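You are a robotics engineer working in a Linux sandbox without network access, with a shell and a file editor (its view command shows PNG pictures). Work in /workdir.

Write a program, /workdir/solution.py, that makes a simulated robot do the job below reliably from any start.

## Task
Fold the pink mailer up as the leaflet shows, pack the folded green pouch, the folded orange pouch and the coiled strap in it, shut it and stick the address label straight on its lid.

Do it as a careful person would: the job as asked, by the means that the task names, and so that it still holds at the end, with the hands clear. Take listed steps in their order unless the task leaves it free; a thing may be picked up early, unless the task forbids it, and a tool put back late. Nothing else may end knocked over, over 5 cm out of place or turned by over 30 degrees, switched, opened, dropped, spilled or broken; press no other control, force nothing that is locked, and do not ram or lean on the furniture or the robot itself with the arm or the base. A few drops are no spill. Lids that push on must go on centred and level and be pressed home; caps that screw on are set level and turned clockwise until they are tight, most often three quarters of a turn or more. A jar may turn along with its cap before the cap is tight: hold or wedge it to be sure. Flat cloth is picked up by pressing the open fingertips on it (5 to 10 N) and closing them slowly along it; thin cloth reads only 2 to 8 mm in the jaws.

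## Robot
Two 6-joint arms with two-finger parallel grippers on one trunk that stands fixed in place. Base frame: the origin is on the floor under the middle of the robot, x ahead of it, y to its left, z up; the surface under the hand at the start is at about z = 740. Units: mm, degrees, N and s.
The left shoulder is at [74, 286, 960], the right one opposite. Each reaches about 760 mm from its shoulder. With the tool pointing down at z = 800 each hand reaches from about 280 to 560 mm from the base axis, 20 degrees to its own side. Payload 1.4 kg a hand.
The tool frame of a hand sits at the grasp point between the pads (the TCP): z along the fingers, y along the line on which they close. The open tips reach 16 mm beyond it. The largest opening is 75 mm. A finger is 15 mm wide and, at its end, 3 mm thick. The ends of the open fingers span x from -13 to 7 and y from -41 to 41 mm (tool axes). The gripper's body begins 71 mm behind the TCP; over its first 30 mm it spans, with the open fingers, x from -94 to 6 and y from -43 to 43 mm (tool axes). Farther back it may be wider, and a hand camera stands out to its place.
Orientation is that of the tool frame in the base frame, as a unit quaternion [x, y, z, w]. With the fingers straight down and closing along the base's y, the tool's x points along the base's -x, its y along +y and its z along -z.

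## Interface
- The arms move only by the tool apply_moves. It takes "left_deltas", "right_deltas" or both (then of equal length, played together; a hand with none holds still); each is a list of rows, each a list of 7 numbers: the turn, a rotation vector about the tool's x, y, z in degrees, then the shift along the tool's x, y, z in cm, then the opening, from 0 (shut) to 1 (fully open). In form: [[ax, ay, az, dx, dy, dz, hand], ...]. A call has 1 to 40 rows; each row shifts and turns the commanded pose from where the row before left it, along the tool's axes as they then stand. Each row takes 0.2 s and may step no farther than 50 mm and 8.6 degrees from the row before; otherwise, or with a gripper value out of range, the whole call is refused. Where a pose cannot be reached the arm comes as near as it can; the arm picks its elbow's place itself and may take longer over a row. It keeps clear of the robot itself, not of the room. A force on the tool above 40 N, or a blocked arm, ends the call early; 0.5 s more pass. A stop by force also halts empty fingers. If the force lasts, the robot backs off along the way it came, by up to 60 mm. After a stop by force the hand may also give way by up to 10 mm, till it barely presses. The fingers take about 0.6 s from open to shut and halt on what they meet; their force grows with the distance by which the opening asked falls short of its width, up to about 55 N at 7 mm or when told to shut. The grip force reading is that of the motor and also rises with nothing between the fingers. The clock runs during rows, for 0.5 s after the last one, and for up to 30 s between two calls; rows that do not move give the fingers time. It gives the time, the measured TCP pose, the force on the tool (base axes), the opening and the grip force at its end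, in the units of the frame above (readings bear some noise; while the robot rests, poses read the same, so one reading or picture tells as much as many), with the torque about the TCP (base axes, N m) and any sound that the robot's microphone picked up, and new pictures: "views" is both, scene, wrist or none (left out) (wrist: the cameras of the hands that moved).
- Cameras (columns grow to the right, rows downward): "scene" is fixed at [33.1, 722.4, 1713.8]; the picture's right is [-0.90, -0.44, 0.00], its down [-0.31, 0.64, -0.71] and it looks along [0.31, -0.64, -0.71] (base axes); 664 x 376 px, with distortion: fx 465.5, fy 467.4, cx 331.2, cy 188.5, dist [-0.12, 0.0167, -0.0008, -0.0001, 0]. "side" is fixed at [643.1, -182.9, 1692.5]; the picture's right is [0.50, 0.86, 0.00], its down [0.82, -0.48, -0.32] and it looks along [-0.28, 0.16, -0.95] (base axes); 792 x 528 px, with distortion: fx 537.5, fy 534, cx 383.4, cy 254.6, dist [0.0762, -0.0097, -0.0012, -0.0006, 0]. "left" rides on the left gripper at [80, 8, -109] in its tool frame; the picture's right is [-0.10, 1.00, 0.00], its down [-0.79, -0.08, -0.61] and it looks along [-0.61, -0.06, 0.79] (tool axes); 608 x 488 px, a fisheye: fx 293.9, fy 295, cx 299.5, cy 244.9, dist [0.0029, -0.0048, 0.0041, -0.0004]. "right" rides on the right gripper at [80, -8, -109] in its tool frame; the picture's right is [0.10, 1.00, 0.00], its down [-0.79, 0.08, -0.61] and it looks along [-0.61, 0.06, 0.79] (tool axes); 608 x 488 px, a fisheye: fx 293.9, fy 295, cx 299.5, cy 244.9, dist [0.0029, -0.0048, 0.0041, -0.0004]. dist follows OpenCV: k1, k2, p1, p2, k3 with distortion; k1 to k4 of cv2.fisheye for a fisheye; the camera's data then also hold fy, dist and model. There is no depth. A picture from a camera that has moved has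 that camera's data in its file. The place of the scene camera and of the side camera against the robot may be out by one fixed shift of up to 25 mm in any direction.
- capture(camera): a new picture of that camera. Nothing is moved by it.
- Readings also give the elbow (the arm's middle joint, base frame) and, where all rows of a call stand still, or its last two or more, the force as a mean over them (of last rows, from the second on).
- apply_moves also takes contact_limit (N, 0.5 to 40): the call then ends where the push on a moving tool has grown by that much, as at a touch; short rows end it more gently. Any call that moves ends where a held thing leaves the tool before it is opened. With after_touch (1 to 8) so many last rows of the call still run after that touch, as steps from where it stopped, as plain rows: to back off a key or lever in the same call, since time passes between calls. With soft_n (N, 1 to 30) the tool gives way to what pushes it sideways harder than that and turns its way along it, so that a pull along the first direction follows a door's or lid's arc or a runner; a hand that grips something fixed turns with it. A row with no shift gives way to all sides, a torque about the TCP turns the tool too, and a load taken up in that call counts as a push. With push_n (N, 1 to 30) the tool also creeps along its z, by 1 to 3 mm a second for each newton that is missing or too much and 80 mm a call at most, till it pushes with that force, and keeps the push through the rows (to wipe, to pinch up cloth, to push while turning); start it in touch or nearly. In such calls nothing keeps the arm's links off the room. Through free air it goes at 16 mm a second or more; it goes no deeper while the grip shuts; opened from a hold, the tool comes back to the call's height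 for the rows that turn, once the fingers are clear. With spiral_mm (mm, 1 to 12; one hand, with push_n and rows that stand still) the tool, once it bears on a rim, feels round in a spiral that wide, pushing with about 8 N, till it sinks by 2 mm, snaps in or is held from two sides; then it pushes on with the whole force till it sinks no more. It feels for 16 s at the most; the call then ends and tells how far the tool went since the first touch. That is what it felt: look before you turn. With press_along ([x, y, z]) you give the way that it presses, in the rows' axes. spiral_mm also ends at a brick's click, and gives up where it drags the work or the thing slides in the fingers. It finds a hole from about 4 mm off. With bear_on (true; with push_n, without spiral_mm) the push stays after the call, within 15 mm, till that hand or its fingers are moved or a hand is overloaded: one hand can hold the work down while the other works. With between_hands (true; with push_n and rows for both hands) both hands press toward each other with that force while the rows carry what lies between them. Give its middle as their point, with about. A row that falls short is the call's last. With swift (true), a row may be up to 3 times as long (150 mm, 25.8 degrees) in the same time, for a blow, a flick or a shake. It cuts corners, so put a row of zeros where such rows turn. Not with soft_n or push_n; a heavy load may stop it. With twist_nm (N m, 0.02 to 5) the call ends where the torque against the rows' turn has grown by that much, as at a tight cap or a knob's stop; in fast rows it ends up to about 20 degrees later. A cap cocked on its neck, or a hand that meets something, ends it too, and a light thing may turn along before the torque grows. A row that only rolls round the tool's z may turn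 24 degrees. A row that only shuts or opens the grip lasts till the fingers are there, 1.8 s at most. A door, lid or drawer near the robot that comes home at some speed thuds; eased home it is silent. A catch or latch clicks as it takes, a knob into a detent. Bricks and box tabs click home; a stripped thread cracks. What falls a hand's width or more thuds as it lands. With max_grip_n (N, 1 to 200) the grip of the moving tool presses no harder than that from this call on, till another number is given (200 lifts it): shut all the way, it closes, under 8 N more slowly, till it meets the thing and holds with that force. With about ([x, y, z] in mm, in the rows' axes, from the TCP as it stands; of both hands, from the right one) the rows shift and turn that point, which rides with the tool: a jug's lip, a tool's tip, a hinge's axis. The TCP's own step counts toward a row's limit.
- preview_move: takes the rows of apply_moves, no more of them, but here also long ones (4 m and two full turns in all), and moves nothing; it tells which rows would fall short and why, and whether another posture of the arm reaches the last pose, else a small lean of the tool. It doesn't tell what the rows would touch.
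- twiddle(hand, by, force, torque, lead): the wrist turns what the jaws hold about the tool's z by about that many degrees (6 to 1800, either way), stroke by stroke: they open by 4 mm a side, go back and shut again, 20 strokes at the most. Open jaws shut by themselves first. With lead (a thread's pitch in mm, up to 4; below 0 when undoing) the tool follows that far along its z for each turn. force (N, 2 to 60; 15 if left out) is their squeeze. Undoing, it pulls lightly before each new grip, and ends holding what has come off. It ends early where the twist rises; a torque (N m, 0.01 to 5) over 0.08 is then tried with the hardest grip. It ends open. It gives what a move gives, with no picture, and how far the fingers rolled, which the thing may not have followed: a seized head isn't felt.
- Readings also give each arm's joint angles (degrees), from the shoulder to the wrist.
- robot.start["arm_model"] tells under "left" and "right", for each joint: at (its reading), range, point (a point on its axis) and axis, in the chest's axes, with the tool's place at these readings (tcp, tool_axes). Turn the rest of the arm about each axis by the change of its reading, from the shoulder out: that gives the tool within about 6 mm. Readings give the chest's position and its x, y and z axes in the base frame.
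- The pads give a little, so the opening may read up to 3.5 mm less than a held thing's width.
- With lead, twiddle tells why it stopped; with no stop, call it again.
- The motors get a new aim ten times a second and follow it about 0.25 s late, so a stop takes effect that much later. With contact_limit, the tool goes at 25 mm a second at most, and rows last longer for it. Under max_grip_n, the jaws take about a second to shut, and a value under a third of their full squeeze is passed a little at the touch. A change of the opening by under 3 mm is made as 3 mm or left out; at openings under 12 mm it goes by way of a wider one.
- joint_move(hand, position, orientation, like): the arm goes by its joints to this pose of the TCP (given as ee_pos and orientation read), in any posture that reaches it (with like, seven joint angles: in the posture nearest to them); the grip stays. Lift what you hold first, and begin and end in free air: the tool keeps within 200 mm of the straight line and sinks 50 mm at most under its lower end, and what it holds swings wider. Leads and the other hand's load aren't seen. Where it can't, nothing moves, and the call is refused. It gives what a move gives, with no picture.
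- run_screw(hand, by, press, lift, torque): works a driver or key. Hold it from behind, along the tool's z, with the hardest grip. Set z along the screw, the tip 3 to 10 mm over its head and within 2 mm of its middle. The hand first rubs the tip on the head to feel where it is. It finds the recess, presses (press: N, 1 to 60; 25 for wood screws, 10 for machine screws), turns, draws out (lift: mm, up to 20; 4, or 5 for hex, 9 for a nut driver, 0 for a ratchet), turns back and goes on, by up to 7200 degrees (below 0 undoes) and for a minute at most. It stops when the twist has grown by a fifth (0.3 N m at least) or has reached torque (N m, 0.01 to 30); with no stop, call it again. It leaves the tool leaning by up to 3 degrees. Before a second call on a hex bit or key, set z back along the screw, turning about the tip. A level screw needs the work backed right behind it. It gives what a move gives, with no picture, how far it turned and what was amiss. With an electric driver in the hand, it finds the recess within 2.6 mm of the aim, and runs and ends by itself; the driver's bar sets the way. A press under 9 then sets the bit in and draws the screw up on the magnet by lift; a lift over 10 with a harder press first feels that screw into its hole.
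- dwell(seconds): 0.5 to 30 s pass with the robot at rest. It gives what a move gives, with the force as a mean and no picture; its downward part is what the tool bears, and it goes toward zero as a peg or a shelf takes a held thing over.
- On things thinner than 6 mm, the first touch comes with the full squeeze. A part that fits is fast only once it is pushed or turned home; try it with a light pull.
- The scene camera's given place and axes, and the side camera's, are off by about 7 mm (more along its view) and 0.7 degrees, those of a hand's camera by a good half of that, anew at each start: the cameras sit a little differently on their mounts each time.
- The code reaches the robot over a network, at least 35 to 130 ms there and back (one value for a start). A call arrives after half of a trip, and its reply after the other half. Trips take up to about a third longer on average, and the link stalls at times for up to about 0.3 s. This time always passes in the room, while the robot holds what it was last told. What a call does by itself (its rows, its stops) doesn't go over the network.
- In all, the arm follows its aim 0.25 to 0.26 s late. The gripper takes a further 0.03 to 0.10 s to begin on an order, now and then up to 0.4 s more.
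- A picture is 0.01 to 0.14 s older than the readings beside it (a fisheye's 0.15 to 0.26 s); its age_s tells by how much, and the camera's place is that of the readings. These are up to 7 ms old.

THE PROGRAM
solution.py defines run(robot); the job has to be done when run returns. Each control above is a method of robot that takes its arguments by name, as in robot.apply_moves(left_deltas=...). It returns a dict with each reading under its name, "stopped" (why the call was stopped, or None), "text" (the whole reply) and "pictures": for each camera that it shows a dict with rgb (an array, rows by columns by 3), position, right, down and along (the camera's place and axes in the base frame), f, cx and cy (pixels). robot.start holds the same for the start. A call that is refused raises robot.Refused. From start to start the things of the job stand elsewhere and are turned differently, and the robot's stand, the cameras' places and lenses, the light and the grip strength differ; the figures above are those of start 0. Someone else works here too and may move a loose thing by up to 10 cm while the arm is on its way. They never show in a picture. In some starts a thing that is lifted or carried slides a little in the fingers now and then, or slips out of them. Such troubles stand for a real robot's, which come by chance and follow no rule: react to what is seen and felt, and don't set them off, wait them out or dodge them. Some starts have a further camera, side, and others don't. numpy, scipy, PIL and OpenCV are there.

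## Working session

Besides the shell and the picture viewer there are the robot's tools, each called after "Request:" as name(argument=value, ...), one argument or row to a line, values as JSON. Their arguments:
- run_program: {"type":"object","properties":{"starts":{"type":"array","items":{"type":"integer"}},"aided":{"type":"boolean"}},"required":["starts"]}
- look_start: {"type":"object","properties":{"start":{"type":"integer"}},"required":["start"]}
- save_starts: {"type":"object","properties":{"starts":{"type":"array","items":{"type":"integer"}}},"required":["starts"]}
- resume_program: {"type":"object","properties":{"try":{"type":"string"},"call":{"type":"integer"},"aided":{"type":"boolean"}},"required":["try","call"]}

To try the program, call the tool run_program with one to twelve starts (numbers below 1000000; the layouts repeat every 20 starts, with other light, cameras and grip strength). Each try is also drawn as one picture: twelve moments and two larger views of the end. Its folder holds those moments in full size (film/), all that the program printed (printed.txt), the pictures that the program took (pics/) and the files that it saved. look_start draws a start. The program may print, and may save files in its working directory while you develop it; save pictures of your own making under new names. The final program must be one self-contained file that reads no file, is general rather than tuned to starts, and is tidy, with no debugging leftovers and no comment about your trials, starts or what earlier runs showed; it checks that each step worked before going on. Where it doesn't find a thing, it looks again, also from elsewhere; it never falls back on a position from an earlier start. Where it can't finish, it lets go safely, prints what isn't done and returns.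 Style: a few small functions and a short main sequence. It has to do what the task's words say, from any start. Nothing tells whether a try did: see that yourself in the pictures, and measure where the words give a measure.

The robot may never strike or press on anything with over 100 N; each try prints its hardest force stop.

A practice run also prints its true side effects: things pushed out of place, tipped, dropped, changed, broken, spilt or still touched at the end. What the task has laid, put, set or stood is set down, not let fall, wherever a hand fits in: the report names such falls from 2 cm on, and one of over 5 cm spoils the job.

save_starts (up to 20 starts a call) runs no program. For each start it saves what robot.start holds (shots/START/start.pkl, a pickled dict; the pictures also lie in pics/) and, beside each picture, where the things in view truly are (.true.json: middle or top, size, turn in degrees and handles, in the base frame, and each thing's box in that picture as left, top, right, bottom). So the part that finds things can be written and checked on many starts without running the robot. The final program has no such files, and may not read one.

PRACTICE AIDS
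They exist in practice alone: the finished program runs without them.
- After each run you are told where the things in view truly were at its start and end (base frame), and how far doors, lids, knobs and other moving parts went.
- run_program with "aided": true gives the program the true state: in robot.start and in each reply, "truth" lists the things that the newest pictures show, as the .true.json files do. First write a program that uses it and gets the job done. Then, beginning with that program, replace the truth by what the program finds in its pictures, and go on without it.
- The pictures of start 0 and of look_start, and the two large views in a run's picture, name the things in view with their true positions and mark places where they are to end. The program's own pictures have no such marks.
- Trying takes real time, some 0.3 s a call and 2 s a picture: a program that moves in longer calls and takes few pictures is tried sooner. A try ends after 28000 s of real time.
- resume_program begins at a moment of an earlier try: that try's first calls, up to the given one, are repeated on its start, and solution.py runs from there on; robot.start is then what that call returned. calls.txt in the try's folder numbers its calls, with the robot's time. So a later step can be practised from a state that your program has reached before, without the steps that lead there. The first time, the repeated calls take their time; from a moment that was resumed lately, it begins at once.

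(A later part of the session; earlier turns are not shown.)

```bash
cd /workdir; cat src/c_job.py
```

```text
# ---------------------------------------------------------------- moving and looking

def wrench(T, force, point=TIP):
    """A force at a point of the hand, as force and torque about the tool."""
    return np.r_[force, np.cross(T[:3, :3] @ point / 1000, force)]


def unloaded(way):
    return way._replace(load=NO_LOAD)


def raised(way, height):
    return way._replace(pose=pose(p=height * Z) @ way.pose, load=NO_LOAD)


def withdrawn(way, distance):
    return way._replace(pose=way.pose @ pose(p=-distance * Z), load=NO_LOAD)


class Job:
    """The robot, and all that is known about the things on the table."""

    def __init__(self, robot):
        self.robot, self.reading = robot, robot.start
        self.arms = {s: Arm(robot.start, s) for s in (RIGHT, LEFT)}
        self.box, self.angles, self.fixed = None, dict(FLAT), set()
        self.sightings, self.views, self.things = [], [], {}
        self.done, self.clicks = set(), 0
        self.table = self.stations = None

    def call(self, control, **arguments):
        try:
            reply = getattr(self.robot, control)(**arguments)
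        except self.robot.Refused as refusal:
            raise Trouble(f"{control} was refused: {refusal}")
        self.reading = {**self.reading, **reply}
        self.clicks += sum(line.count("click") for line in reply["text"].split("\n") if line.startswith("heard"))
        for arm in self.arms.values():
            rough = np.array(self.reading[arm.name + "_joint angles"])[JOINTS]
            arm.joints = arm.inverse(read_pose(self.reading, arm.name), rough)[0]
        return reply

    def gap(self, s):
        return self.reading[self.arms[s].name + "_finger_gap"]

    def tip(self, s):
        """Where the fingertips are in the mailer's frame, mirrored for the left hand."""
        return place(inv(self.box) @ self.arms[s].true_pose(), TIP) * (s, 1, 1)

    def way(self, s, point, along, camera=NEAR, gap=0, force=(0, 0, 0), pad=None, depth=0, share=1, frame=None):
        """A way point with the fingertips at a point; with pad, the one fingertip on that side."""
        frame, mirror = self.box if frame is None else frame, np.array([s, 1.0, 1.0])
        R, tip = aim(mirror * along, mirror * camera), TIP - depth * Z
        if pad is not None:
            tip = tip + Y * gap / 2 * np.sign(R[:, 1] @ (mirror * pad))
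        T = frame @ pose(R, mirror * point - R @ tip)
        return Way(T, gap, wrench(T, frame[:3, :3] @ (mirror * force), tip * (1, share, 1)))

    def move(self, routes, speed=150, spin=38, **options):
        """Take one or both hands through their way points."""
        aims, joints = [], {s: self.arms[s].joints for s in routes}
        for ways in zip(*routes.values()):
            legs = {s: (self.arms[s].goal, way) for s, way in zip(routes, ways)}
            count = int(np.ceil(max(max(*np.divide(apart(a.pose, b.pose), (speed / 5, spin / 5)),
                                        np.linalg.norm(b.load[:3] - a.load[:3]) / 3, 0.5) for a, b in legs.values()) - 1e-6))
            for t in np.arange(1, count + 1) / count:
                aims.append({})
                for s, (a, b) in legs.items():
                    arm = self.arms[s]
                    arm.goal = Way(blend(a.pose, b.pose, t), a.gap + (b.gap - a.gap) * t, a.load + (b.load - a.load) * t)
                    joints[s] = arm.joints_for(arm.goal, joints[s])
                    inside = np.clip(joints[s], arm.limits[:, 0] + 1.5, arm.limits[:, 1] - 1.5)
                    aims[-1][s] = arm.forward(inside)[0], arm.goal.gap
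        self.play(aims, options)

    def bridge(self, aims):
        """Put aims in between wherever one row cannot get from one to the next."""
        last, rows = {s: arm.command for s, arm in self.arms.items()}, []
        for aimed in aims:
            count = int(max(np.divide(apart(last[s], T), (48, 8.4)).max() for s, (T, _) in aimed.items())) + 1
            rows += [{s: (blend(last[s], T, k / count), gap) for s, (T, gap) in aimed.items()} for k in range(1, count + 1)]
            last.update({s: T for s, (T, _) in aimed.items()})
        return rows

    def play(self, aims, options):
        """Send the aims as rows; go on after a harmless stop or a row that fell short."""
        hitches = 0
        while aims:
            aims, rows = self.bridge(aims), {}
            for aimed in aims[:40]:
                for s, (T, gap) in aimed.items():
                    arm = self.arms[s]
                    step, arm.command, arm.gap = inv(arm.command) @ T, T, gap
                    row = [*rotvec(step[:3, :3]), *step[:3, 3] / 10, np.clip(gap / 75, 0, 1)]
                    rows.setdefault(arm.name + "_deltas", []).append([float(x) for x in row])
            reply = self.call("apply_moves", **rows, **options)
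            fault = re.search(r"(?:stopped in|out of reach[^\n]*?) row (\d+)", reply["text"])
            if not fault and not reply["stopped"]:
                aims = aims[40:]
                continue
            wanted = {s: (arm.command, arm.gap) for s, arm in self.arms.items()}
            for s, arm in self.arms.items():
                if reply["stopped"] or s in aims[0]:
                    self.take_bearings(arm, not reply["stopped"])
            hitches += 1
            if not fault or hitches > 6 or reply["stopped"] and "left the tool" not in reply["stopped"]:
                raise Trouble(reply["stopped"] or "a pose is out of reach")
            row = int(fault.group(1)) - 1 if reply["stopped"] else int(fault.group(1)) + hitches - 1
            aims = [{**wanted, **aimed} if reply["stopped"] else aimed for aimed in aims[row:] or aims[-1:] * (hitches < 2)]

    def take_bearings(self, arm, tell_robot):
        """Make the measured pose the commanded one."""
        arm.command = read_pose(self.reading, arm.name)
        if tell_robot:
            self.call("joint_move", hand=arm.name, position=list(self.reading[arm.name + "_ee_pos"]),
                      orientation=list(self.reading[arm.name + "_orientation"]),
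                      like=list(self.reading[arm.name + "_joint angles"]))

    def go(self, s, *ways, **options):
        self.move({s: ways}, **options)

    def travel(self, s, way, **options):
        """Go to a way point in free air, turning the way that the joints can follow."""
        arm = self.arms[s]
        start, end = arm.inverse(arm.goal.pose, arm.joints)[0], arm.inverse(way.pose)[0]
        between = [pose(arm.forward(start + (end - start) * t)[0][:3, :3], blend(arm.goal.pose, way.pose, t)[:3, 3])
                   for t in ((1 / 3, 2 / 3) if apart(arm.goal.pose, way.pose)[1] > 60 else ())]
        self.go(s, *[Way(T, way.gap, NO_LOAD) for T in between], way, speed=220, spin=41, **options)

    def push(self, s, ways, speed=50, share=1.0, spin=35):
        """Move one hand while the other, which holds the mailer down, takes up the sideways push."""
        holder = self.arms[-s].goal

        def counter(way):
            side = -share * way.load[:2]
            side = side * min(1, 6 / (np.linalg.norm(side) + 1e-6))
            return holder._replace(load=wrench(holder.pose, np.r_[side, holder.load[2]]))

        self.move({s: ways, -s: [counter(way) for way in ways]}, speed, spin)

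    def wait(self, seconds, s=RIGHT):
        self.go(s, *[self.arms[s].goal] * int(seconds * 5))

    def view(self, s):
        """A picture from a hand's camera, once the arm has come to rest."""
        self.wait(0.2, s)
        arm, other = self.arms[s], self.arms[-s]
        picture = self.call("capture", camera=arm.name)["pictures"][arm.name]
        return View(picture, arm.true_pose() @ arm.camera, arm.solids(self.gap(s))[2:-2] + other.solids(self.gap(-s)))

    def fixed_views(self):
        solids = [part for s, arm in self.arms.items() for part in arm.solids(self.gap(s))]
        pictures = [self.call("capture", camera=name)["pictures"][name]
                    for name in ("scene", "side") if name in self.robot.start["pictures"]]
        return [View(picture, camera_pose(picture), solids) for picture in pictures]

    def rest_way(self, s):
        """Beside the mailer, out of the other hand's way, with the camera on it."""
        x, y = self.box[:2, 3]
        v = max(min(0, 310 - x), -70)
        along = slant(35, np.degrees(np.arctan2(20 - v, 170)))
        return self.way(s, (175, v, 140), along, -along * (1, 1, 0), frame=flat(x, y, -90))

    def rest(self, s):
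        way = self.rest_way(s)
        distance, angle = apart(self.arms[s].goal.pose, way.pose)
        if distance > 25 or angle > 10:
            self.travel(s, way, max_grip_n=200)

    def look(self, s, unsure=None):
        """From the hand's place of rest, measure where the mailer is and how far its creases are folded."""
        unsure = unsure or {}
        wider = {n: (a - 30, a + 30) for n, a in self.angles.items() if a and n not in self.fixed}
        for side, steps, swing in ((s, ((8, 2), (3, 1)), unsure), (s, ((28, 4), (12, 1), (5, 1)), {**wider, **unsure}),
                                   (-s, ((28, 4), (12, 1), (5, 1)), {**wider, **unsure})):
            if side != s and self.arms[side].goal.load.any():
                break
            self.rest(side)
            view = self.view(side)
            box, angles = search_mailer(view, self.box, self.angles, swing, steps)
            loose = [n for n in CREASES if (angles[n] or n in swing) and n not in self.fixed]
            _, box, angles, count, share = fit_outline(view, box, angles, loose, (1.0, 0.25), 20.0, (10, 6, 4, 3))
            if count > 50 and share > 0.6:
                self.box, self.angles = box, angles
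                return
        raise Trouble("the mailer is not seen clearly")

    def let_go(self):
        """Unload both hands, free what they pinch and draw them back from the work."""
        for s, arm in self.arms.items():
            self.take_bearings(arm, False)
            arm.goal = Way(arm.true_pose(), arm.gap, NO_LOAD)
        for s, arm in sorted(self.arms.items(), key=lambda item: -item[1].goal.pose[2, 3]):
            try:
                self.take_bearings(arm, True)
            except Trouble:
                pass
            if self.box is None or apart(arm.goal.pose, self.rest_way(s).pose)[0] < 30:
                continue
            loose = arm.goal._replace(gap=min(75, self.gap(s) + 12) if self.gap(s) > 1.5 else 0)
            self.go(s, loose, loose, loose, withdrawn(loose, 50), speed=60, max_grip_n=200)
            u, v, z = self.tip(s)
            self.go(s, raised(arm.goal, max(0, 125 - z)), speed=80)
            if v > 35 and u < 190:
                self.go(s, arm.goal._replace(pose=pose(p=s * (190 - u) * self.box[:3, 0]) @ arm.goal.pose), speed=80)
            self.rest(s)


def until(job, what, done, step, *arguments, tries=3):
    """Do a step till it has worked; after trouble, let go and look anew."""
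    for _ in range(tries):
        if done():
            return
        try:
            step(job, *arguments)
        except Trouble as trouble:
            print(f"{what}: {trouble}")
            job.let_go()
            job.look(RIGHT, {n: (a - 60, a + 60) for n, a in job.angles.items() if a and n not in job.fixed})
    if not done():
        raise Trouble(f"could not {what}")


# ---------------------------------------------------------------- getting to know the table

def park(job, s):
    job.travel(s, job.way(s, (400, 0, 210), -Z, gap=75, frame=flat(310, 0, -90)))


def viewpoints(job, s, count):
    """Varied way points from which the camera sees the flat blank behind the open fingers."""
    arm, random, ways = job.arms[s], np.random.default_rng(len(job.sightings)), []
    sight = unit(TIP - arm.mount[:3, 3])
    for roll in np.linspace(95, -25, count):
        for attempt in range(200):
            target = place(job.box, (random.uniform(-70, 70), random.uniform(0, 150), 0))
            bearing = np.degrees(np.arctan2(*(target - arm.points[0])[1::-1]))
            R = (rot(Z, bearing) @ rot(Y, random.uniform(-45, 8)) @ rot(X, random.uniform(-30, 30))
                 @ rot(Z, s * (roll + random.uniform(-1, 1) * attempt / 2)) @ np.diag([-1.0, 1, -1]))
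            ray = R @ sight
            tip = target - ray * random.uniform(95, 170) / max(-ray[2], 0.01)
            way = Way(pose(R, tip - R @ TIP), 75, NO_LOAD)
            hand = place(way.pose, np.vstack(hand_parts(75)))
            if ray[2] < -0.5 and hand[:, 0].max() < 560 and (s * hand[:, 1]).max() < 270 and arm.reaches(way):
                ways.append(way)
                break
    return ways


def solve_errors(job, sightings):
    """Both arms' errors and the blank's places that explain the sightings best; also how far each is off."""
    arms, size = list(job.arms.values()), len(ERROR_MEAN)
    places = {key: box for _, _, _, key, box in sightings}
    torques = [job.arms[s].weight_torques(q) for s, q, *_ in sightings]

    def errors(x):
        own = dict(zip(job.arms, x[:2 * size].reshape(2, -1)))
        boxes = {key: box @ flat(*d, 0) for (key, box), d in zip(places.items(), x[2 * size:].reshape(-1, 3))}
        misses = [inv(boxes[key] @ eye @ inv(job.arms[s].camera)) @ job.arms[s].true_pose(q, own[s], torque)
                  for (s, q, eye, key, _), torque in zip(sightings, torques)]
        return np.concatenate([np.r_[miss[:3, 3], 4 * rotvec(miss[:3, :3])] for miss in misses])

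    prior = np.r_[ERROR_MEAN, ERROR_MEAN, np.zeros(3 * len(places))]
    sigma = np.r_[ERROR_SIGMA, ERROR_SIGMA, np.full(3 * len(places), 50.0)]
    x = prior
    for tolerance in (50, 10, 4):
        x, left = regress(errors, x, prior, sigma, tolerance)
    for arm, own in zip(arms, x[:2 * size].reshape(2, -1)):
        arm.errors = own
        arm.goal = arm.goal._replace(pose=arm.true_pose())
    job.box = list(places.values())[-1] @ flat(*x[-3:], 0)
    return np.abs(left).reshape(-1, 6).max(1)


def calibrate(job):
    """Learn the arms' errors from pictures of the flat blank, which has to lie still meanwhile."""
    for _ in range(3):
        sightings, views, key = [], [], job.reading["time_s"]
        for s, count in ((RIGHT, 5), (LEFT, 5), (RIGHT, 1)):
            park(job, -s)
            for way in viewpoints(job, s, count):
                job.travel(s, way)
                view = job.view(s)
                box, _ = search_mailer(view, job.box, FLAT, {}, ((30, 4), (14, 1), (6, 1)))
                eye, box, _, agree, share = fit_outline(view, box, FLAT, [], (15.0, 4.0), 0.01, (28, 20, 12, 8, 5, 4))
                if agree > 60 and share > 0.7:
                    job.box = box
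                    sightings.append((s, job.arms[s].joints, inv(box) @ eye, key, box))
                    views.append(view)
        if min(sum(s == side for s, *_ in sightings) for side in job.arms) < 3:
            continue
        job.views = job.views[-20:] + list(zip(views, sightings))
        for s, arm in job.arms.items():
            arm.camera = find_mount(arm, [view for view, sighting in job.views if sighting[0] == s])
        if solve_errors(job, job.sightings + sightings)[-len(sightings):].max() < 6:
            job.sightings += sightings
            for view, (s, q, *_) in job.views:
                view.camera = job.arms[s].true_pose(q) @ job.arms[s].camera
            return
    raise Trouble("could not measure the blank")


def overview(job, s, offsets, x=400):
    """Pictures of the table from high up on the hand's own side."""
    views = []
    for u in offsets:
        job.travel(s, job.way(s, (u, 0, 230), lean(np.interp(u, (20, 220), (16, 0)), 12), (0.85, -0.5, 0), gap=75, frame=flat(x, 0, -90)), max_grip_n=200)
        views.append(job.view(s))
    return views


def locate(job, name, views=()):
    """Find a thing anywhere on the table: in these views, else in new ones from elsewhere."""
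    s = LEFT if name == "label" else RIGHT
    for more in (lambda: views, lambda: overview(job, s, (240, 420), 440), job.fixed_views, lambda: overview(job, s, (560, 330), 340)):
        seen = more()
        score, where = find_exactly(name, seen, flat(450, -300 * s, 0), 400) if seen else (0, None)
        if score > 0.4:
            job.things[name] = where
            return
    raise Trouble(f"could not find the {name}")


def survey(job):
    """Find the blank, calibrate on it, then find the other things and the free part of the table."""
    views = [View(picture, camera_pose(picture)) for picture in job.robot.start["pictures"].values()]
    for s in sorted(job.arms, key=lambda s: s * job.arms[s].goal.pose[1, 3]):
        park(job, s)
    score, job.box = find("mailer", views + job.fixed_views(), flat(380, 0, 0), 320, 8)
    if score < 0.25:
        score, job.box = find("mailer", overview(job, RIGHT, (100, 300)), flat(380, 0, 0), 320, 8)
    if score < 0.25:
        raise Trouble("could not find the mailer")
    calibrate(job)
    seen = {}
    for s, offsets in ((RIGHT, (20, 220, 420, 600)), (LEFT, (200, 400))):
        seen[s] = overview(job, s, offsets)
        park(job, s)
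    for name in (*ITEMS, "label"):
        locate(job, name, seen[LEFT if name == "label" else RIGHT])
    job.table = Table(seen[RIGHT] + seen[LEFT] + [view for view, _ in job.views], job.box, job.things)
```

```bash
cd /workdir; cat src/d_place.py
```

```text
# ---------------------------------------------------------------- making room

Item = namedtuple("Item", "half_size u floor")
ITEMS = {"green pouch": Item((48, 23), -25, CARD), "orange pouch": Item((48, 23), -25, CARD + 18),
         "strap": Item((20, 20), 48, CARD)}
# Room that the card and the low hands take up in the mailer's frame, as (u0, u1, v0, v1).
FLAT_ROOM = [(-270, 270, -70, 105), (-155, 155, 105, 225), (-92, 250, 225, 298)]
FOLDING_ROOM = [(-400, 400, -200, 108), (-280, 280, 108, 205)]
ITEM_ROOM = [(-250, 250, -140, 305), (-390, 390, -30, 115)]
FEEDER = (-60, 60, -16, 102)
BLANK = np.vstack([points[::2] for points in RIMS.values()])


def outside(room, frame, points):
    """How far each point lies outside the room's rectangles; below 0 inside."""
    u, v, _ = place(inv(frame), points).T
    return np.min([np.max([u0 - u, u - u1, v0 - v, v - v1], 0) for u0, u1, v0, v1 in room], 0)


class Table:
    """A map of the table top: its near edge, what stands on it, and the spots that are free."""
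    STEP, RADIUS, CENTRE = 6, 720, flat(420, -60, 0)

    def __init__(self, views, box, things):
        ticks = np.arange(-self.RADIUS, self.RADIUS + 0.1, self.STEP)
        cells = place(self.CENTRE, np.dstack([*np.meshgrid(ticks, ticks), np.zeros((len(ticks),) * 2)]))
        maps = np.array([view.plan(view.evidence(wood), self.CENTRE, self.RADIUS, self.STEP) for view in views])
        bare = np.uint8(maps.max(0) > 0.5)
        covered = [place(box, points) for points in RIMS.values()]
        covered += [place(things[name], rim(rectangle(-a, a, -b, b), 50)) for name, ((a, b), *_) in ITEMS.items()]
        for points in covered:
            corners = [np.int32((points - cells[0, 0])[:, :2] / self.STEP + 0.5)]
            cv2.polylines(cv2.fillPoly(bare, corners, 1), corners, True, 1, 5)
        xs, across = cells[0, :, 0], np.abs(cells[:, 0, 1] - box[1, 3] + 100) < 300
        self.edge = xs[(xs < box[0, 3]) & (bare[across].mean(0) < 0.5)].max()
        solid = np.uint8((maps.min(0) < -0.5) & (bare == 0) & (xs > box[0, 3] + 100))
        solid = cv2.morphologyEx(solid, cv2.MORPH_OPEN, np.ones((5, 5)))
        self.feeder = place(things["label"], rim(rectangle(*FEEDER), 10))
        self.obstacles = np.vstack([cells[solid > cv2.erode(solid, np.ones((5, 5)))], self.feeder])
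        free = cv2.erode(cv2.morphologyEx(bare, cv2.MORPH_CLOSE, np.ones((5, 5))), np.ones((19, 19)))
        self.spots = cells[(free > 0) & (xs > self.edge + 60)][::7]

    def intrusion(self, room, frame):
        return max(0, -outside(room, frame, self.obstacles).min())


def choose_stations(job):
    """Where to raise the back wall, while the blank is long, and where to do the rest."""
    table, ys = job.table, np.arange(-180, 61, 15)
    first = {(x, y): 30 * table.intrusion(FLAT_ROOM, flat(x, y, -90)) + 30 * max(0, table.edge + 85 - x) + 2 * max(0, 320 - x)
             for x in np.arange(255, 406, 10) for y in ys}
    second = {(x, y): 20 * table.intrusion(FOLDING_ROOM, flat(x, y, -90)) + 30 * max(0, table.edge + 95 - x) + abs(x - 410)
              for x in np.arange(385, 426, 10) for y in ys}
    pairs = [(a, b) for a in first for b in second if abs(b[1] - a[1]) <= 0.3 * (b[0] - a[0])]
    best = min(pairs, key=lambda p: first[p[0]] + second[p[1]] + 0.3 * (p[1][0] - p[0][0] + abs(p[0][1]) + abs(p[1][1])))
    job.stations = [flat(x, y, -90) for x, y in best]


def slide_path(job):
    """Poses that take the flat blank to its station, with a detour where the straight way is blocked."""
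    start, end = job.box, job.stations[0]
    routes = [[start, end]] + [[start, pose(start[:3, :3], via), pose(end[:3, :3], via), end]
                               for via in block(np.arange(260, 441, 45), np.arange(-200, 101, 50), [TABLE])]
    room = [(-225, 225, -60, 60), (-146, 146, -118, 205), (-85, 85, 205, 283)]

    def poses(route):
        return [blend(a, b, t) for a, b in zip(route, route[1:])
                for t in np.linspace(0, 1, int(np.divide(apart(a, b), (25, 7)).max()) + 2)[1:]]

    def cost(path):
        return len(path) + sum(max(job.table.intrusion(room, T) - 3, 0) + max(job.table.edge + 70 - T[0, 3], 0) for T in path)

    return [start] + min(map(poses, routes), key=cost)


def hold_way(job, s, spot, box, out, z, force=(0, 0, 0)):
    """Shut fingertips at a notch of the blank's rim, leaning as far as the arm needs to get there."""
    point = place(box, (*spot, z)) + out
    radial = (point - job.arms[s].points[0]) * (1, 1, 0)
    along = lean(12) @ flat(0, 0, -90)[:3, :3].T * (1, s, 1) + unit(radial) * np.interp(np.linalg.norm(radial), (420, 580, 660), (0, 0.5, 0.9))
    R = aim(along, np.array([-0.2, -s, 0]))
    T = pose(R, point - R @ TIP)
    return Way(T, 0, wrench(T, np.array(force, float)))


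def slide_blank(job):
    """Set a fingertip in each of two opposite notches and slide the blank along its path as far as they can."""
    path = slide_path(job)

    def stretch(spots):
        for k, box in enumerate(path):
            tips = {s: place(box, (*spot, 0)) for s, spot in spots.items()}
            near_feeder = min(np.linalg.norm(job.table.feeder - tip, axis=1).min() for tip in tips.values()) < 40
            if near_feeder or tips[LEFT][1] - tips[RIGHT][1] < 125 or not all(
                    job.arms[s].reaches(hold_way(job, s, spots[s], box, 0, 0)) for s in spots):
                return k
        return len(path)

    notches = (((104, 120), (-104, 120)), ((0, -111), (86, 226)), ((0, -111), (-86, 226)))
    spots = max(({RIGHT: a, LEFT: b} for pair in notches for a, b in (pair, pair[::-1])), key=stretch)
    path = path[:stretch(spots)]
    if len(path) < 2:
        raise Trouble("no hold on the blank is within reach")

    def both(*steps):
        def way(s, box, out, z, squeeze=0, before=None):
            inward = box[:3, :3] @ unit([*np.subtract(spots[-s], spots[s]), 0])
            drift = np.zeros(3) if before is None else place(box, (*spots[s], 0)) - place(before, (*spots[s], 0))
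            force = squeeze * (inward - 1.5 * Z) + 1.6 * drift / (np.linalg.norm(drift) + 2)
            return hold_way(job, s, spots[s], box, -out * inward, z, force)
        return {s: [way(s, *step) for step in steps] for s in spots}

    for s, (way,) in both((path[0], 14, 90)).items():
        job.travel(s, way)
    job.move(both((path[0], 14, 15)))
    job.move(both((path[0], 14, 0), (path[0], 12, 0, 1.5), (path[0], 0, 0, 2),
                  *[(box, 0, 0, 2, before) for before, box in zip(path, path[1:])], (path[-1], 0, 0, 2)), 50, 15)
    job.box = path[-1]
    job.move(both((job.box, 8, 1), (job.box, 14, 90)), 80)
    job.rest(LEFT)
    job.look(RIGHT)


def at_station(job, station):
    distance, angle = apart(job.box, station)
    return distance < 14 and angle < 5 and job.box[0, 3] - station[0, 3] > -10


# ---------------------------------------------------------------- the things to pack

Grip = namedtuple("Grip", "lean offset tilt opening")


def item_way(job, frame, grip, z, gap):
    """The hand over an item whose u points toward the camera; z counts from where it grips."""
    R = rot(X, grip.tilt)
    height = 4 + 7 * polar(grip.lean)[1] + gap / 2 * abs(polar(grip.tilt)[1])
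    return job.way(RIGHT, (grip.offset, 0, height + z), R @ lean(grip.lean), R @ OUT, gap, frame=frame)


def choose_grip(job, name, packable):
    """The easiest grip within reach, as a frame on the item and how the hand sits in it; None if there is none."""
    round_item = name == "strap"
    options = block(range(0, 360, 20 if round_item else 180), (0,) if round_item else (0, 12, -12, 24, -24),
                    (14, 22) if packable else (14, 22, 4, 32, 42), (0,) if round_item else (10, 22),
                    (0,) if packable else (0, 8, -8, 14, -14), (75, 62))
    others = [([(-a, a, -b, b)], job.things[other]) for other, ((a, b), *_) in ITEMS.items() if other != name]
    toward = job.arms[RIGHT].points[0] - job.things[name][:3, 3]

    def cost(option):
        heading, skew, leaning, offset, tilt, opening = option
        facing = unit(toward[:2]) @ polar(yaw_of(job.things[name]) + heading + 30)
        return abs(skew) / 12 + abs(leaning - 14) / 12 + offset / 15 + abs(tilt) / 5 + (75 - opening) / 10 - facing / 2

    for heading, skew, *grip in sorted(options, key=cost):
        frame, grip = job.things[name] @ flat(0, 0, heading + skew, 0), Grip(*grip)
        tips = place(frame, block(grip.offset + np.array([-18, 8]), np.array([-1, 1]) * (grip.opening / 2 + 3), [0]))
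        if (all(outside(room, other, tips).min() > 3 for room, other in others)
                and all(job.arms[RIGHT].reaches(item_way(job, frame, grip, z, grip.opening), 6) for z in (0, 70))):
            return frame, grip
    return None


def pick(job, name, packable):
    """Look at an item from close above, grip it, and return its frame and the grip."""
    for _ in range(4):
        choice = choose_grip(job, name, packable)
        if choice is None:
            raise Trouble(f"no grip on the {name} is within reach")
        frame, grip = choice
        job.travel(RIGHT, item_way(job, frame, grip, 75, grip.opening), max_grip_n=200)
        score, seen = find_exactly(name, [job.view(RIGHT)], job.things[name], 130)
        if score < 0.4:
            job.go(RIGHT, raised(job.arms[RIGHT].goal, 80))
            locate(job, name)
            continue
        before, job.things[name] = job.things[name], seen
        turn = 0 if name == "strap" else (yaw_of(inv(before) @ seen) + 90) % 180 - 90
        if apart(before, seen)[0] < 25 and abs(turn) < 12:
            frame = pose(rot(Z, turn) @ frame[:3, :3], seen[:3, 3])
            job.go(RIGHT, *[item_way(job, frame, grip, z, grip.opening) for z in (40, 20)])
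            job.go(RIGHT, item_way(job, frame, grip, 0, grip.opening), speed=60)
            width = 2 * ITEMS[name].half_size[1]
            job.go(RIGHT, *[item_way(job, frame, grip, 0, width)._replace(gap=0)] * 6, max_grip_n=20)
            if holds(job, name):
                return frame, grip
            job.go(RIGHT, *[item_way(job, frame, grip, z, grip.opening) for z in (0, 0, 0, 75)], max_grip_n=200)
    raise Trouble(f"could not grip the {name}")


def holds(job, name):
    return -14 < job.gap(RIGHT) - 2 * ITEMS[name].half_size[1] < 8


def carried(job, name, frame, grip, z):
    return item_way(job, frame, grip, z, 2 * ITEMS[name].half_size[1])._replace(gap=0)


def item_clearance(job, points):
    """How far points are from all that the mailer and the hands will sweep."""
    if "tray" in job.done:
        return outside([(-120, 190, -90, 120)], job.box, points)
    frames = [*slide_path(job)[::2], *job.stations]
    return np.min([outside(ITEM_ROOM[:1] if k < len(frames) - 2 else ITEM_ROOM, frame, points) for k, frame in enumerate(frames)], 0)


def well_placed(job, name):
    a, b = ITEMS[name].half_size
    corners = place(job.things[name], block((-a, a), (-b, b), [0]))
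    return item_clearance(job, corners).min() > 0 and choose_grip(job, name, True) is not None


def set_aside(job, name):
    """Carry an item low over the table to a free spot from which it can be packed."""
    frame, grip = pick(job, name, False)
    shoulder, spots = job.arms[RIGHT].points[0], job.table.spots
    reach = np.linalg.norm((spots - shoulder)[:, :2], axis=1)
    room = np.min([np.linalg.norm(spots - job.things[other][:3, 3], axis=1) for other in ITEMS if other != name], 0)
    spots = spots[(item_clearance(job, spots) > 58) & (room > 105) & (reach < 500) & (spots[:, 0] > 290) & (spots[:, 1] < job.box[1, 3])]
    targets = (flat(*spot[:2], np.degrees(np.arctan2(*(shoulder - spot)[1::-1])) + turn)
               for spot in sorted(spots, key=lambda spot: np.linalg.norm(spot - frame[:3, 3])) for turn in (30, 60))
    target = next((T for T in targets if all(job.arms[RIGHT].reaches(item_way(job, T, g, 0, 75), 12)
                                             for g in (grip, Grip(14, 10, 0, 75)))), frame)
    job.go(RIGHT, carried(job, name, frame, grip, 26), speed=80)
    if holds(job, name):
        job.travel(RIGHT, carried(job, name, target, grip, 26))
        job.things[name] = target
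    if holds(job, name):
        job.go(RIGHT, carried(job, name, target, grip, 1), speed=60)
    low = job.arms[RIGHT].goal._replace(gap=grip.opening)
    job.go(RIGHT, low, low, low, raised(low, 80), max_grip_n=200)
    score, seen = find_exactly(name, [job.view(RIGHT)], job.things[name], 130)
    job.things[name] = seen
    if score < 0.4:
        job.go(RIGHT, raised(low, 160))
        locate(job, name)


def make_room(job):
    """Move the items out of the way and slide the blank to where both hands can work on it."""
    choose_stations(job)
    for name in sorted(ITEMS, key=lambda name: job.things[name][1, 3]):
        until(job, f"set the {name} aside", lambda: well_placed(job, name), set_aside, name)
    job.go(RIGHT, raised(job.arms[RIGHT].goal, max(0, 140 - job.tip(RIGHT)[2])))
    job.look(RIGHT)
    until(job, "slide the blank", lambda: at_station(job, job.stations[0]), slide_blank, tries=5)
    calibrate(job)
    job.views = []
    job.rest(RIGHT)


def pack_item(job, name):
    """Set an item down in the tray, with the jaws across it and the hand clear of the lid."""
    if choose_grip(job, name, True) is None:
        set_aside(job, name)
    frame, grip = pick(job, name, True)
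    item, tilted = ITEMS[name], grip._replace(tilt=8)
    spot = job.box @ flat(item.u, 3, 0, item.floor)
    job.go(RIGHT, carried(job, name, frame, grip, 26), speed=80)
    if holds(job, name):
        job.travel(RIGHT, carried(job, name, job.box @ flat(185, -15, 0, 0), tilted, 85))
    if holds(job, name):
        job.go(RIGHT, carried(job, name, job.box @ flat(item.u, -10, 0, 0), tilted, 85))
    if holds(job, name):
        job.go(RIGHT, carried(job, name, spot, tilted, 70 - item.floor), carried(job, name, spot, tilted, 22), speed=80)
        job.go(RIGHT, carried(job, name, spot, tilted, 1), speed=40)
        low = job.arms[RIGHT].goal._replace(gap=job.gap(RIGHT) + 10)
        job.go(RIGHT, low, low, low, low, raised(low, 30), speed=60)
        job.go(RIGHT, item_way(job, spot @ flat(10, -12, 0, 0), tilted, 95 - item.floor, 60), max_grip_n=200)
    else:
        job.go(RIGHT, raised(job.arms[RIGHT].goal, max(0, 100 - job.tip(RIGHT)[2]))._replace(gap=60), max_grip_n=200)
        job.travel(RIGHT, item_way(job, spot @ flat(10, -12, 0, 0), tilted, 95 - item.floor, 60))
    score, seen = find_exactly(name, [job.view(RIGHT)], spot, 90)
    inside = score > 0.25 and outside([(-70, 70, -36, 36)], job.box, seen[None, :3, 3])[0] < 0
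    job.look(RIGHT)
    if inside:
        job.things[name] = seen
        job.done.add(name)
    else:
        locate(job, name)
```

```bash
cd /workdir; cat src/e_fold.py
```

```text
# ---------------------------------------------------------------- holding the card

def hold(job, s, u, v, force=20, inward=8, forward=28, camera=NEAR):
    """Press the card down on the table with the shut fingertips."""
    def at(z, push=0):
        return job.way(s, (u, v, CARD + z), lean(inward, forward), camera, force=(0, 0, -push))
    job.travel(s, at(88))
    job.go(s, at(12))
    job.go(s, at(0), at(0, force), speed=30)


def release(job, s, height=88):
    job.go(s, unloaded(job.arms[s].goal), raised(job.arms[s].goal, height))


def grab(job, s):
    """Hold the tray down by its front wall."""
    def at(z, gap, push=0):
        return job.way(s, (56, -56.6, z), lean(40), OUT, gap, force=(0, 0, -push))
    job.travel(s, at(95, 30))
    job.go(s, at(42, 30))
    job.go(s, *[at(42, 0)] * 4, max_grip_n=200)
    if not 0.8 < job.gap(s) < 8:
        raise Trouble("the front wall is not between the fingers")
    job.go(s, at(42, 0, 12))


def ungrab(job, s):
    way = unloaded(job.arms[s].goal)
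    job.go(s, way, way._replace(gap=36), withdrawn(way, 50)._replace(gap=36))


def curl(job, s, point, toward, camera, tilt, force=23, grip=8, span=71, forward=0):
    """Lift a flap's edge: one finger presses beside its crease, the other grips the edge and tilts up."""
    for start, share in ((-3.5, 0.25), (-4.5, 0.1), (-6, 0)):
        def at(z, angle, gap, push=0):
            along = rot(toward, forward) @ (toward * polar(angle)[1] - Z * polar(angle)[0])
            return job.way(s, (*point, z), along, camera, gap, (0, 0, -push), -toward,
                           share=np.interp(angle, (start, start + 6), (share, 1)))
        job.travel(s, at(70 if start == -3.5 else 22, start, 75), max_grip_n=200)
        job.go(s, at(12, start, 75))
        job.go(s, at(CARD, start, 75), at(CARD, start, 75, force), speed=30)
        job.go(s, *[at(CARD, start, span - 2, force)._replace(gap=span - 11)] * 8, max_grip_n=grip)
        gap = job.gap(s)
        if gap > span - 9:
            job.go(s, *[at(CARD, a, gap, force)._replace(gap=span - 16) for a in np.linspace(start, tilt, 6)], spin=12)
            return job.gap(s) > span - 13
        job.go(s, unloaded(job.arms[s].goal))
    raise Trouble("the fingers slid over the card's edge")


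def uncurl(job, s):
    way = job.arms[s].goal._replace(gap=75)
    job.go(s, way._replace(load=way.load * 0.8), unloaded(way), raised(way, 60), max_grip_n=200)


def curl_side(job, s, tilt=35, forward=0):
    """Bend the end of a side up a little, so that a finger can get under it later."""
    near = np.clip(300 - job.box[0, 3], 0, 25)
    for _ in range(2):
        held = curl(job, s, (151, near - forward / 1.5), X, NEAR, tilt, grip=6, forward=forward - near / 3)
        job.wait(2, s)
        uncurl(job, s)
        if held:
            break
    job.look(s, {("inner", s): (0, 40)})
    job.done.add(("curl", s))


# ---------------------------------------------------------------- front and back walls

def wall_point(end, angle, radius, off=0):
    """(v, z) of a point this far from a wall's crease, and off its outer face."""
    v, z = WALL_FOOT + radius * polar(angle) + off * polar(angle - 90)
    return end * v, z


def wall_force(end, angle, force):
    return 0, end * force * polar(angle + 90)[0], force * polar(angle + 90)[1]


def felt_angle(job, end):
    """A wall's angle, from the fingertip that presses on it."""
    _, v, z = job.tip(RIGHT)
    return np.degrees(np.arctan2(z - WALL_FOOT[1], end * v - WALL_FOOT[0])) % 360 - 2 * end


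def press_over(job, end, at):
    """Press a wall far past upright, harder and harder, so that it springs back to upright."""
    name, angle = WALL[end], 138
    goal = 146 + 4 * sum((name, k) in job.done for k in range(3))
    for force in range(12, 30, 2):
        job.push(RIGHT, [at(angle + 2, force)] * 8, 20, 0)
        if apart(job.arms[RIGHT].true_pose(), job.arms[RIGHT].goal.pose)[0] > 24:
            raise Trouble(f"the finger slid off the {name} wall")
        angle = min(felt_angle(job, end), 156)
        if angle >= goal:
            break
    job.push(RIGHT, [at(angle, 9)], 40, 0)
    job.wait(2)
    job.done.add((name, (goal - 146) // 4))
    job.angles.update({name: 88, **{(name + " ear", s): -25 for s in job.arms}})


def walls_unsure(end):
    return {WALL[end]: (0, 130), **{(WALL[end] + " ear", s): (-50, 10) for s in (RIGHT, LEFT)}}


def back_way(job, angle, u, radius, leaning, bearing, force=0, off=0, steep=0):
    return job.way(RIGHT, (u, *wall_point(BACK, angle, radius, off)), slant(leaning, bearing),
                   force=wall_force(BACK, angle + steep, force))


def under_lid(job, angle):
    """The finger under the tuck, lifting the back wall and the lid as one."""
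    return back_way(job, angle, np.interp(angle, (5, 25), (55, 48)), 198 - max(0, angle - 60) / 3, 62, 30 - angle / 3.2,
                    min(angle / 15, 1.2), min(angle / 10, 5))


def beside_lid(job, angle):
    return [back_way(job, angle, u, radius, leaning, 30 - angle / 3.2, off=5) for u, radius, leaning in ((205, 150, 45), (150, 200, 62))]


def lift_back(job):
    """The left hand tips the back wall up by its ear; the right one gets under the tuck and lifts."""
    job.travel(RIGHT, back_way(job, 35, 190, 150, 45, 30))
    job.go(RIGHT, back_way(job, 8, 125, 195, 60, 30))
    curl(job, LEFT, (110, 48), Y, OUT, 5, span=66)
    job.go(RIGHT, back_way(job, 2, 100, 198, 62, 30), back_way(job, 3, 56, 198, 62, 30), speed=60)
    uncurl(job, LEFT)
    hold(job, LEFT, 50, max(-35, 245 - job.box[0, 3]), inward=25, forward=0, camera=OUT)
    job.go(RIGHT, *[under_lid(job, a) for a in range(5, 81, 5)], speed=100)
    job.wait(1)
    job.go(RIGHT, *[unloaded(under_lid(job, a)) for a in range(75, 24, -10)], *beside_lid(job, 28)[::-1], speed=120)
    release(job, LEFT)
    job.rest(LEFT)
    job.look(RIGHT, {"back": (0, 80)})


def bend_back(job):
    """Fold the back wall far over, with the left hand on the side that lies flat."""
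    start, room = max(job.angles["back"] - 10, 10), job.box[0, 3] - 235
    hold(job, LEFT, 152, -15, inward=30, forward=0)
    job.travel(RIGHT, beside_lid(job, start + 15)[0])
    job.go(RIGHT, beside_lid(job, start)[1], unloaded(under_lid(job, start)))
    job.go(RIGHT, *[under_lid(job, a) for a in np.arange(start + 5, 96, 5)], speed=100)

    def over(angle, radius, leaning, off):
        radius = max(48, min(radius, room / -polar(angle)[0]))
        return back_way(job, angle, 10, radius, leaning, 0, 250 / radius, off)

    job.push(RIGHT, [over(105, 175, 55, 5), over(120, 150, 48, 5), over(135, 130, 42, 5)], 100, 0.6)
    job.push(RIGHT, [over(136, 100, 38, 4), over(137, 70, 34, 3), over(138, 48, 30, 3)], 60, 0.6)
    press_over(job, BACK, lambda angle, force: back_way(job, angle, 10, 48, 30, 0, force, 2, 12))
    job.go(RIGHT, *[back_way(job, *step) for step in (
        (140, 10, 48, 30, 0, 5, 3), (125, 30, 50, 42, 0, 2, 7), (105, 50, 50, 52, 0, 1, 8), (80, 70, 50, 52, 0, 0, 10),
        (70, 120, 50, 52, 0, 0, 22), (70, 190, 80, 45, 10, 0, 22))], speed=80)
    release(job, LEFT)
    job.rest(LEFT)
    job.look(RIGHT, walls_unsure(BACK))


def shove(job, station):
    """Push the mailer forward by its back wall with both hands."""
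    def both(*steps):
        forward = np.interp(job.box[0, 3], (260, 320), (20, 34))
        return {s: [job.way(s, (78, v, z), lean(24, forward), OUT, frame=box) for v, z, box in steps] for s in job.arms}
    job.move(both((15, 90, job.box), (30, 16, job.box)))
    job.move(both(*[(56, 16, blend(job.box, station, t)) for t in np.linspace(0, 1, 4)]), 50)
    job.box = station
    job.move(both((25, 20, station), (10, 90, station)))
    job.rest(LEFT)
    job.look(RIGHT, {"back": (50, 110)})


def lift_front(job):
    """Curl the front wall's edge up, then lift it on with the pad of one finger."""
    def at(angle, radius, grip=0, force=0, forward=28, depth=0):
        v, z = wall_point(FRONT, angle, radius, 1.4)
        push = force * polar(angle + 90) - grip * polar(angle)
        return job.way(RIGHT, (65, v, z), lean(np.interp(angle, (10, 90), (5, 30)), forward), OUT,
                       np.interp(angle, (60, 100), (45, 25)), (0, -push[0], push[1]), -Y, depth)
    job.travel(RIGHT, job.way(RIGHT, (100, -60, 95), lean(0, 5), OUT, 75))
    curl(job, RIGHT, (55, -46), -Y, OUT, 15, force=22)
    job.wait(2)
    uncurl(job, RIGHT)
    job.go(RIGHT, at(60, 80, forward=10, depth=9), at(30, 78, depth=9), at(8, 70, depth=9))
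    hold(job, LEFT, 50, 8, 22, 30, 16, OUT)
    job.go(RIGHT, at(8, 60, depth=9), at(8, 60, 4, depth=9), speed=25)
    job.go(RIGHT, *[at(a, 60, np.interp(a, (20, 55), (4, 0)), min(3.8, (a - 8) / 4), depth=9) for a in (12, 20, 30, 40, 50, 60)], speed=30)
    job.go(RIGHT, *[at(a, 51, 0, 4.5, 30 - (a - 60) / 8) for a in (70, 80, 90, 100)], speed=30)
    job.go(RIGHT, *[at(a, 51, 0, force, 25) for a, force in ((90, 2), (70, 0), (45, 0))], at(45, 80, forward=15), at(75, 110, forward=15), speed=60)
    release(job, LEFT)
    job.rest(LEFT)
    job.look(RIGHT, {"front": (0, 80)})


def front_way(job, s, angle, force=0, radius=48, off=2.5, steep=0, u=45, inward=32):
    along = lean(np.interp(angle, (45, 90), (20, inward)), np.interp(angle, (45, 90, 140), (24, 36, 26)))
    return job.way(s, (u, *wall_point(FRONT, angle, radius, off)), along, OUT, force=wall_force(FRONT, angle + steep, force))


def bend_front(job):
    """Fold the front wall far over, with the left hand on the base."""
    def at(*arguments, **options):
        return front_way(job, RIGHT, *arguments, **options)
    start = min(job.angles["front"], 70)
    hold(job, LEFT, 40, 30, 17, 34, 20, OUT)
    job.travel(RIGHT, at(75, 0, 105, 14))
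    job.go(RIGHT, at(start + 5, 0, 85, 16), at(start, 0, 52, 12))
    job.push(RIGHT, [at(a, min((a - start - 8) / 11, 5), 52, steep=np.interp(a, (70, 100), (0, 15)))
                     for a in np.linspace(start + 10, 135, 9)], share=1.2)
    press_over(job, FRONT, lambda angle, force: at(angle, force, off=1.5, steep=15))
    job.go(RIGHT, at(140, 5), at(120, 2), at(100), at(80), at(70), at(70, 0, 100, 10), speed=60)
    release(job, LEFT)
    job.rest(LEFT)
    job.look(RIGHT, walls_unsure(FRONT))


def fold_walls(job):
    """Fold the back wall and the front wall up."""
    for s in job.arms:
        until(job, "curl a side", lambda: ("curl", s) in job.done, curl_side, s)
    until(job, "lift the back wall", lambda: job.angles["back"] > 18, lift_back, tries=4)
    until(job, "fold the back wall", lambda: job.angles["back"] > 76, bend_back)
    until(job, "move the mailer up", lambda: job.box[0, 3] > job.stations[1][0, 3] - 22, shove, job.stations[1])
    until(job, "lift the front wall", lambda: job.angles["front"] > 22, lift_front, tries=4)
    until(job, "fold the front wall", lambda: job.angles["front"] > 78, bend_front)


# ---------------------------------------------------------------- ears and sides

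def fold_ear(job, s, end):
    name = (WALL[end] + " ear", s)
    wall = polar(min(job.angles[WALL[end]], 90) - 2)
    up, inward = np.r_[0, end * wall[0], wall[1]], np.r_[0, -end * wall[1], wall[0]]

    def at(angle, off=5, force=0, height=20, radius=None):
        c, n = polar(angle)
        radial, onward = c * X + n * inward, c * inward - n * X
        radius = radius or np.interp(angle, (-40, 10), (52, 38))
        point = np.array([92.4, end * WALL_FOOT[0], WALL_FOOT[1]]) + height * up + radius * radial - off * onward
        if end == BACK:
            return job.way(s, point, slant(48, np.interp(angle, (-30, 0, 70, 150), (10, 15, 45, 80))), force=force * onward)
        return job.way(s, point - np.interp(angle, (110, 150), (5, 0)) * onward,
                       slant(42, np.interp(angle, (-30, 0, 50), (15, 5, -2))), OUT, force=force * onward)

    start = np.clip(job.angles[name] - 4, -48, -15)
    job.travel(s, at(start, 14, height=95, radius=90))
    job.go(s, at(start, 16, height=30, radius=70), at(start, 16))
    job.go(s, *[at(a, 5, min(1.6, (a - start) / 15)) for a in np.linspace(start, 150, 19)], speed=70)
    job.wait(2, s)
    job.go(s, *[at(a) for a in (130, 105, 85, 65)], at(55, 15, height=80, radius=65), speed=90)
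    job.angles[name] = 86
    job.done.add(name)


def ears_in(job, s):
    return all((wall + " ear", s) in job.done and job.angles[wall + " ear", s] > 45 for wall in WALL.values())


def fold_ears(job, s):
    job.look(s, {(wall + " ear", s): (-50, 90) for wall in WALL.values()})
    hold(job, -s, 45, -5)
    for end in (BACK, FRONT):
        if job.angles[WALL[end] + " ear", s] < 45 or (WALL[end] + " ear", s) not in job.done:
            fold_ear(job, s, end)
    release(job, -s)
    job.rest(-s)
    job.look(s, {(wall + " ear", s): (-50, 90) for wall in WALL.values()})


def true_up_walls(job, s):
    """Push the back and the front wall to upright again; their creases keep them there."""
    def back(angle, off=8, u=120, radius=125, force=0):
        return job.way(s, (u, *wall_point(BACK, angle, radius, off)), slant(58, 0), force=wall_force(BACK, angle, force))

    def front(angle, force, radius, off):
        return front_way(job, s, angle, force, radius, off, u=70, inward=20)

    if job.angles["back"] < 88:
        start = job.angles["back"] - 5
        job.travel(s, back(100, 0, 195, 120))
        job.go(s, back(start, 12, 180), back(start, 12))
        job.go(s, back(start + 6), back(94, force=0.5), speed=60)
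        job.go(s, back(84), back(82, 12, 180), back(100, 0, 195, 120))
    if job.angles["front"] < 88:
        start = job.angles["front"] - 8
        job.travel(s, front(start, 0, 105, 10))
        job.go(s, front(start, 0, 45, 10))
        job.go(s, front(92, 1, 45, 2), speed=40)
        job.go(s, front(78, 0, 45, 10), front(78, 0, 105, 10))
    job.angles.update(back=max(job.angles["back"], 89), front=max(job.angles["front"], 88))


def raise_side(job, s):
    """Get the fingertips under the curled end of a side and lift it till the outer wall stands."""
    def low(u, z, leaning=55):
        return job.way(s, (u, 28, z), slant(leaning, 15))

    def at(outer, inner, radius, force, bearing):
        u, z = (95.7, 1.4) + 61.1 * polar(outer) + 6.8 * polar((outer + inner) / 2) + radius * polar(inner) + 3 * polar(inner - 90)
        return job.way(s, (u, 28, z), slant(56, bearing), force=force * np.insert(polar(inner + 90), 1, 0))

    job.travel(s, low(245, 90, 45))
    job.go(s, low(245, 12))
    job.go(s, low(240, 3), low(205, 3), speed=40)
    job.go(s, *[at(a, a + 25, 38, 1.2, 15 + a / 3) for a in range(0, 51, 10)],
           *[at(a, a + 28, 40, 2, 15 + a / 3.5) for a in range(60, 91, 10)], speed=60)


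def roll_side(job, s):
    """Fold a side up and roll it over the ears: one finger backs the outer wall, the other turns the inner one in."""
    def straddle(angle, radius, inward, forward, force=2.5):
        u, z = (95.7, 62.5) + 6.8 * polar((90 + angle) / 2) + radius * polar(angle) + 1.4 * polar(angle - 90)
        R = rot(Y, inward)
        return job.way(s, (u, 28, z), R @ rot(X, forward) @ -Z, R @ NEAR, min(75, (98 - u) / polar(inward)[0]),
                       force * np.insert(polar(angle + 90), 1, 0), -X)

    def jaws(z, gap, push=0):
        way = job.way(s, (97.5 - max(gap, 9) / 2, 30, z), lean(0, 47), gap=gap)
        return way._replace(load=wrench(way.pose, -push * Z, np.array([6, 0, -71])))

    chain, clicks = [(name, s) for name in ("outer", "top", "inner")], job.clicks
    hold(job, -s, 15, -3, inward=10, forward=30)
    true_up_walls(job, s)
    if job.angles[chain[0]] < 25:
        raise_side(job, s)
        job.angles.update(zip(chain, (90, 45, 45)))
        job.push(s, [straddle(120, 40, 50, 34, 2), straddle(140, 40, 48, 37), straddle(160, 40, 42, 40)], 40, 1, 25)
    else:
        swing = job.box @ hinge(np.array([s * 95.7, 0, 1.4]), s * Y, max(0, 92 - job.angles[chain[0]]) * 0.7) @ inv(job.box)
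        way = straddle(160, 42, 36, 40, 0)
        way = Way(swing @ way.pose, 75, NO_LOAD)
        job.travel(s, withdrawn(way, 70))
        job.go(s, way, speed=60)
    job.push(s, [straddle(180, 38, 33, 43)], 40, 1, 25)
    job.push(s, [straddle(200, 41, 24, 45), straddle(220, 45, 12, 47), straddle(236, 48, 3, 47), jaws(17, 36, 1)], 30, 0, 20)
    holder = job.arms[-s].goal
    job.go(-s, holder._replace(load=wrench(holder.pose, -8 * Z)))
    job.go(s, *[jaws(17, gap) for gap in (32, 28, 24, 20, 17, 14, 10)], *[jaws(18, 0)] * 3, speed=20)
    if job.gap(s) < 11:
        job.go(s, jaws(17, 11), jaws(15, 11, 3), jaws(11, 11, 20), speed=15)
    job.go(s, jaws(17 if job.gap(s) > 11 else 12, 14), jaws(17, 30), withdrawn(jaws(17, 30), 75))
    if job.clicks - clicks < 2:
        seat_side(job, s)
    release(job, -s)
    job.rest(-s)
    if job.clicks > clicks:
        job.angles.update(dict.fromkeys(chain + [(wall + " ear", s) for wall in WALL.values()], 90), back=90, front=90)
        job.fixed.update(chain + [(wall + " ear", s) for wall in WALL.values()])
        job.look(s)
    else:
        job.look(s, dict(zip(chain, ((0, 95), (0, 100), (0, 110)))))
        if job.angles[chain[0]] < 25:
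            curl_side(job, s, 15, 30)


def seat_side(job, s):
    """Press on top of a rolled side, to make its tabs click into their slots."""
    def at(z, push=0):
        return job.way(s, (91, 0, z), lean(5, 20), force=(0, 0, -push))
    job.go(s, at(110), at(78))
    job.go(s, at(64), at(64, 5), speed=20)
    if job.tip(s)[2] > 57:
        job.go(s, at(63.5, 20), speed=20)
    job.go(s, at(64), at(110))


def fold_sides(job):
    """Turn the four ears in, then fold both sides up and roll them over."""
    for s in (RIGHT, LEFT):
        until(job, "fold the ears in", lambda: ears_in(job, s), fold_ears, s)
    for s in (LEFT, RIGHT):
        until(job, "roll a side over", lambda: ("inner", s) in job.fixed, roll_side, s, tries=4)
    job.fixed.update(WALL.values())
    job.angles.update(back=90, front=90)
    job.done.add("tray")
```

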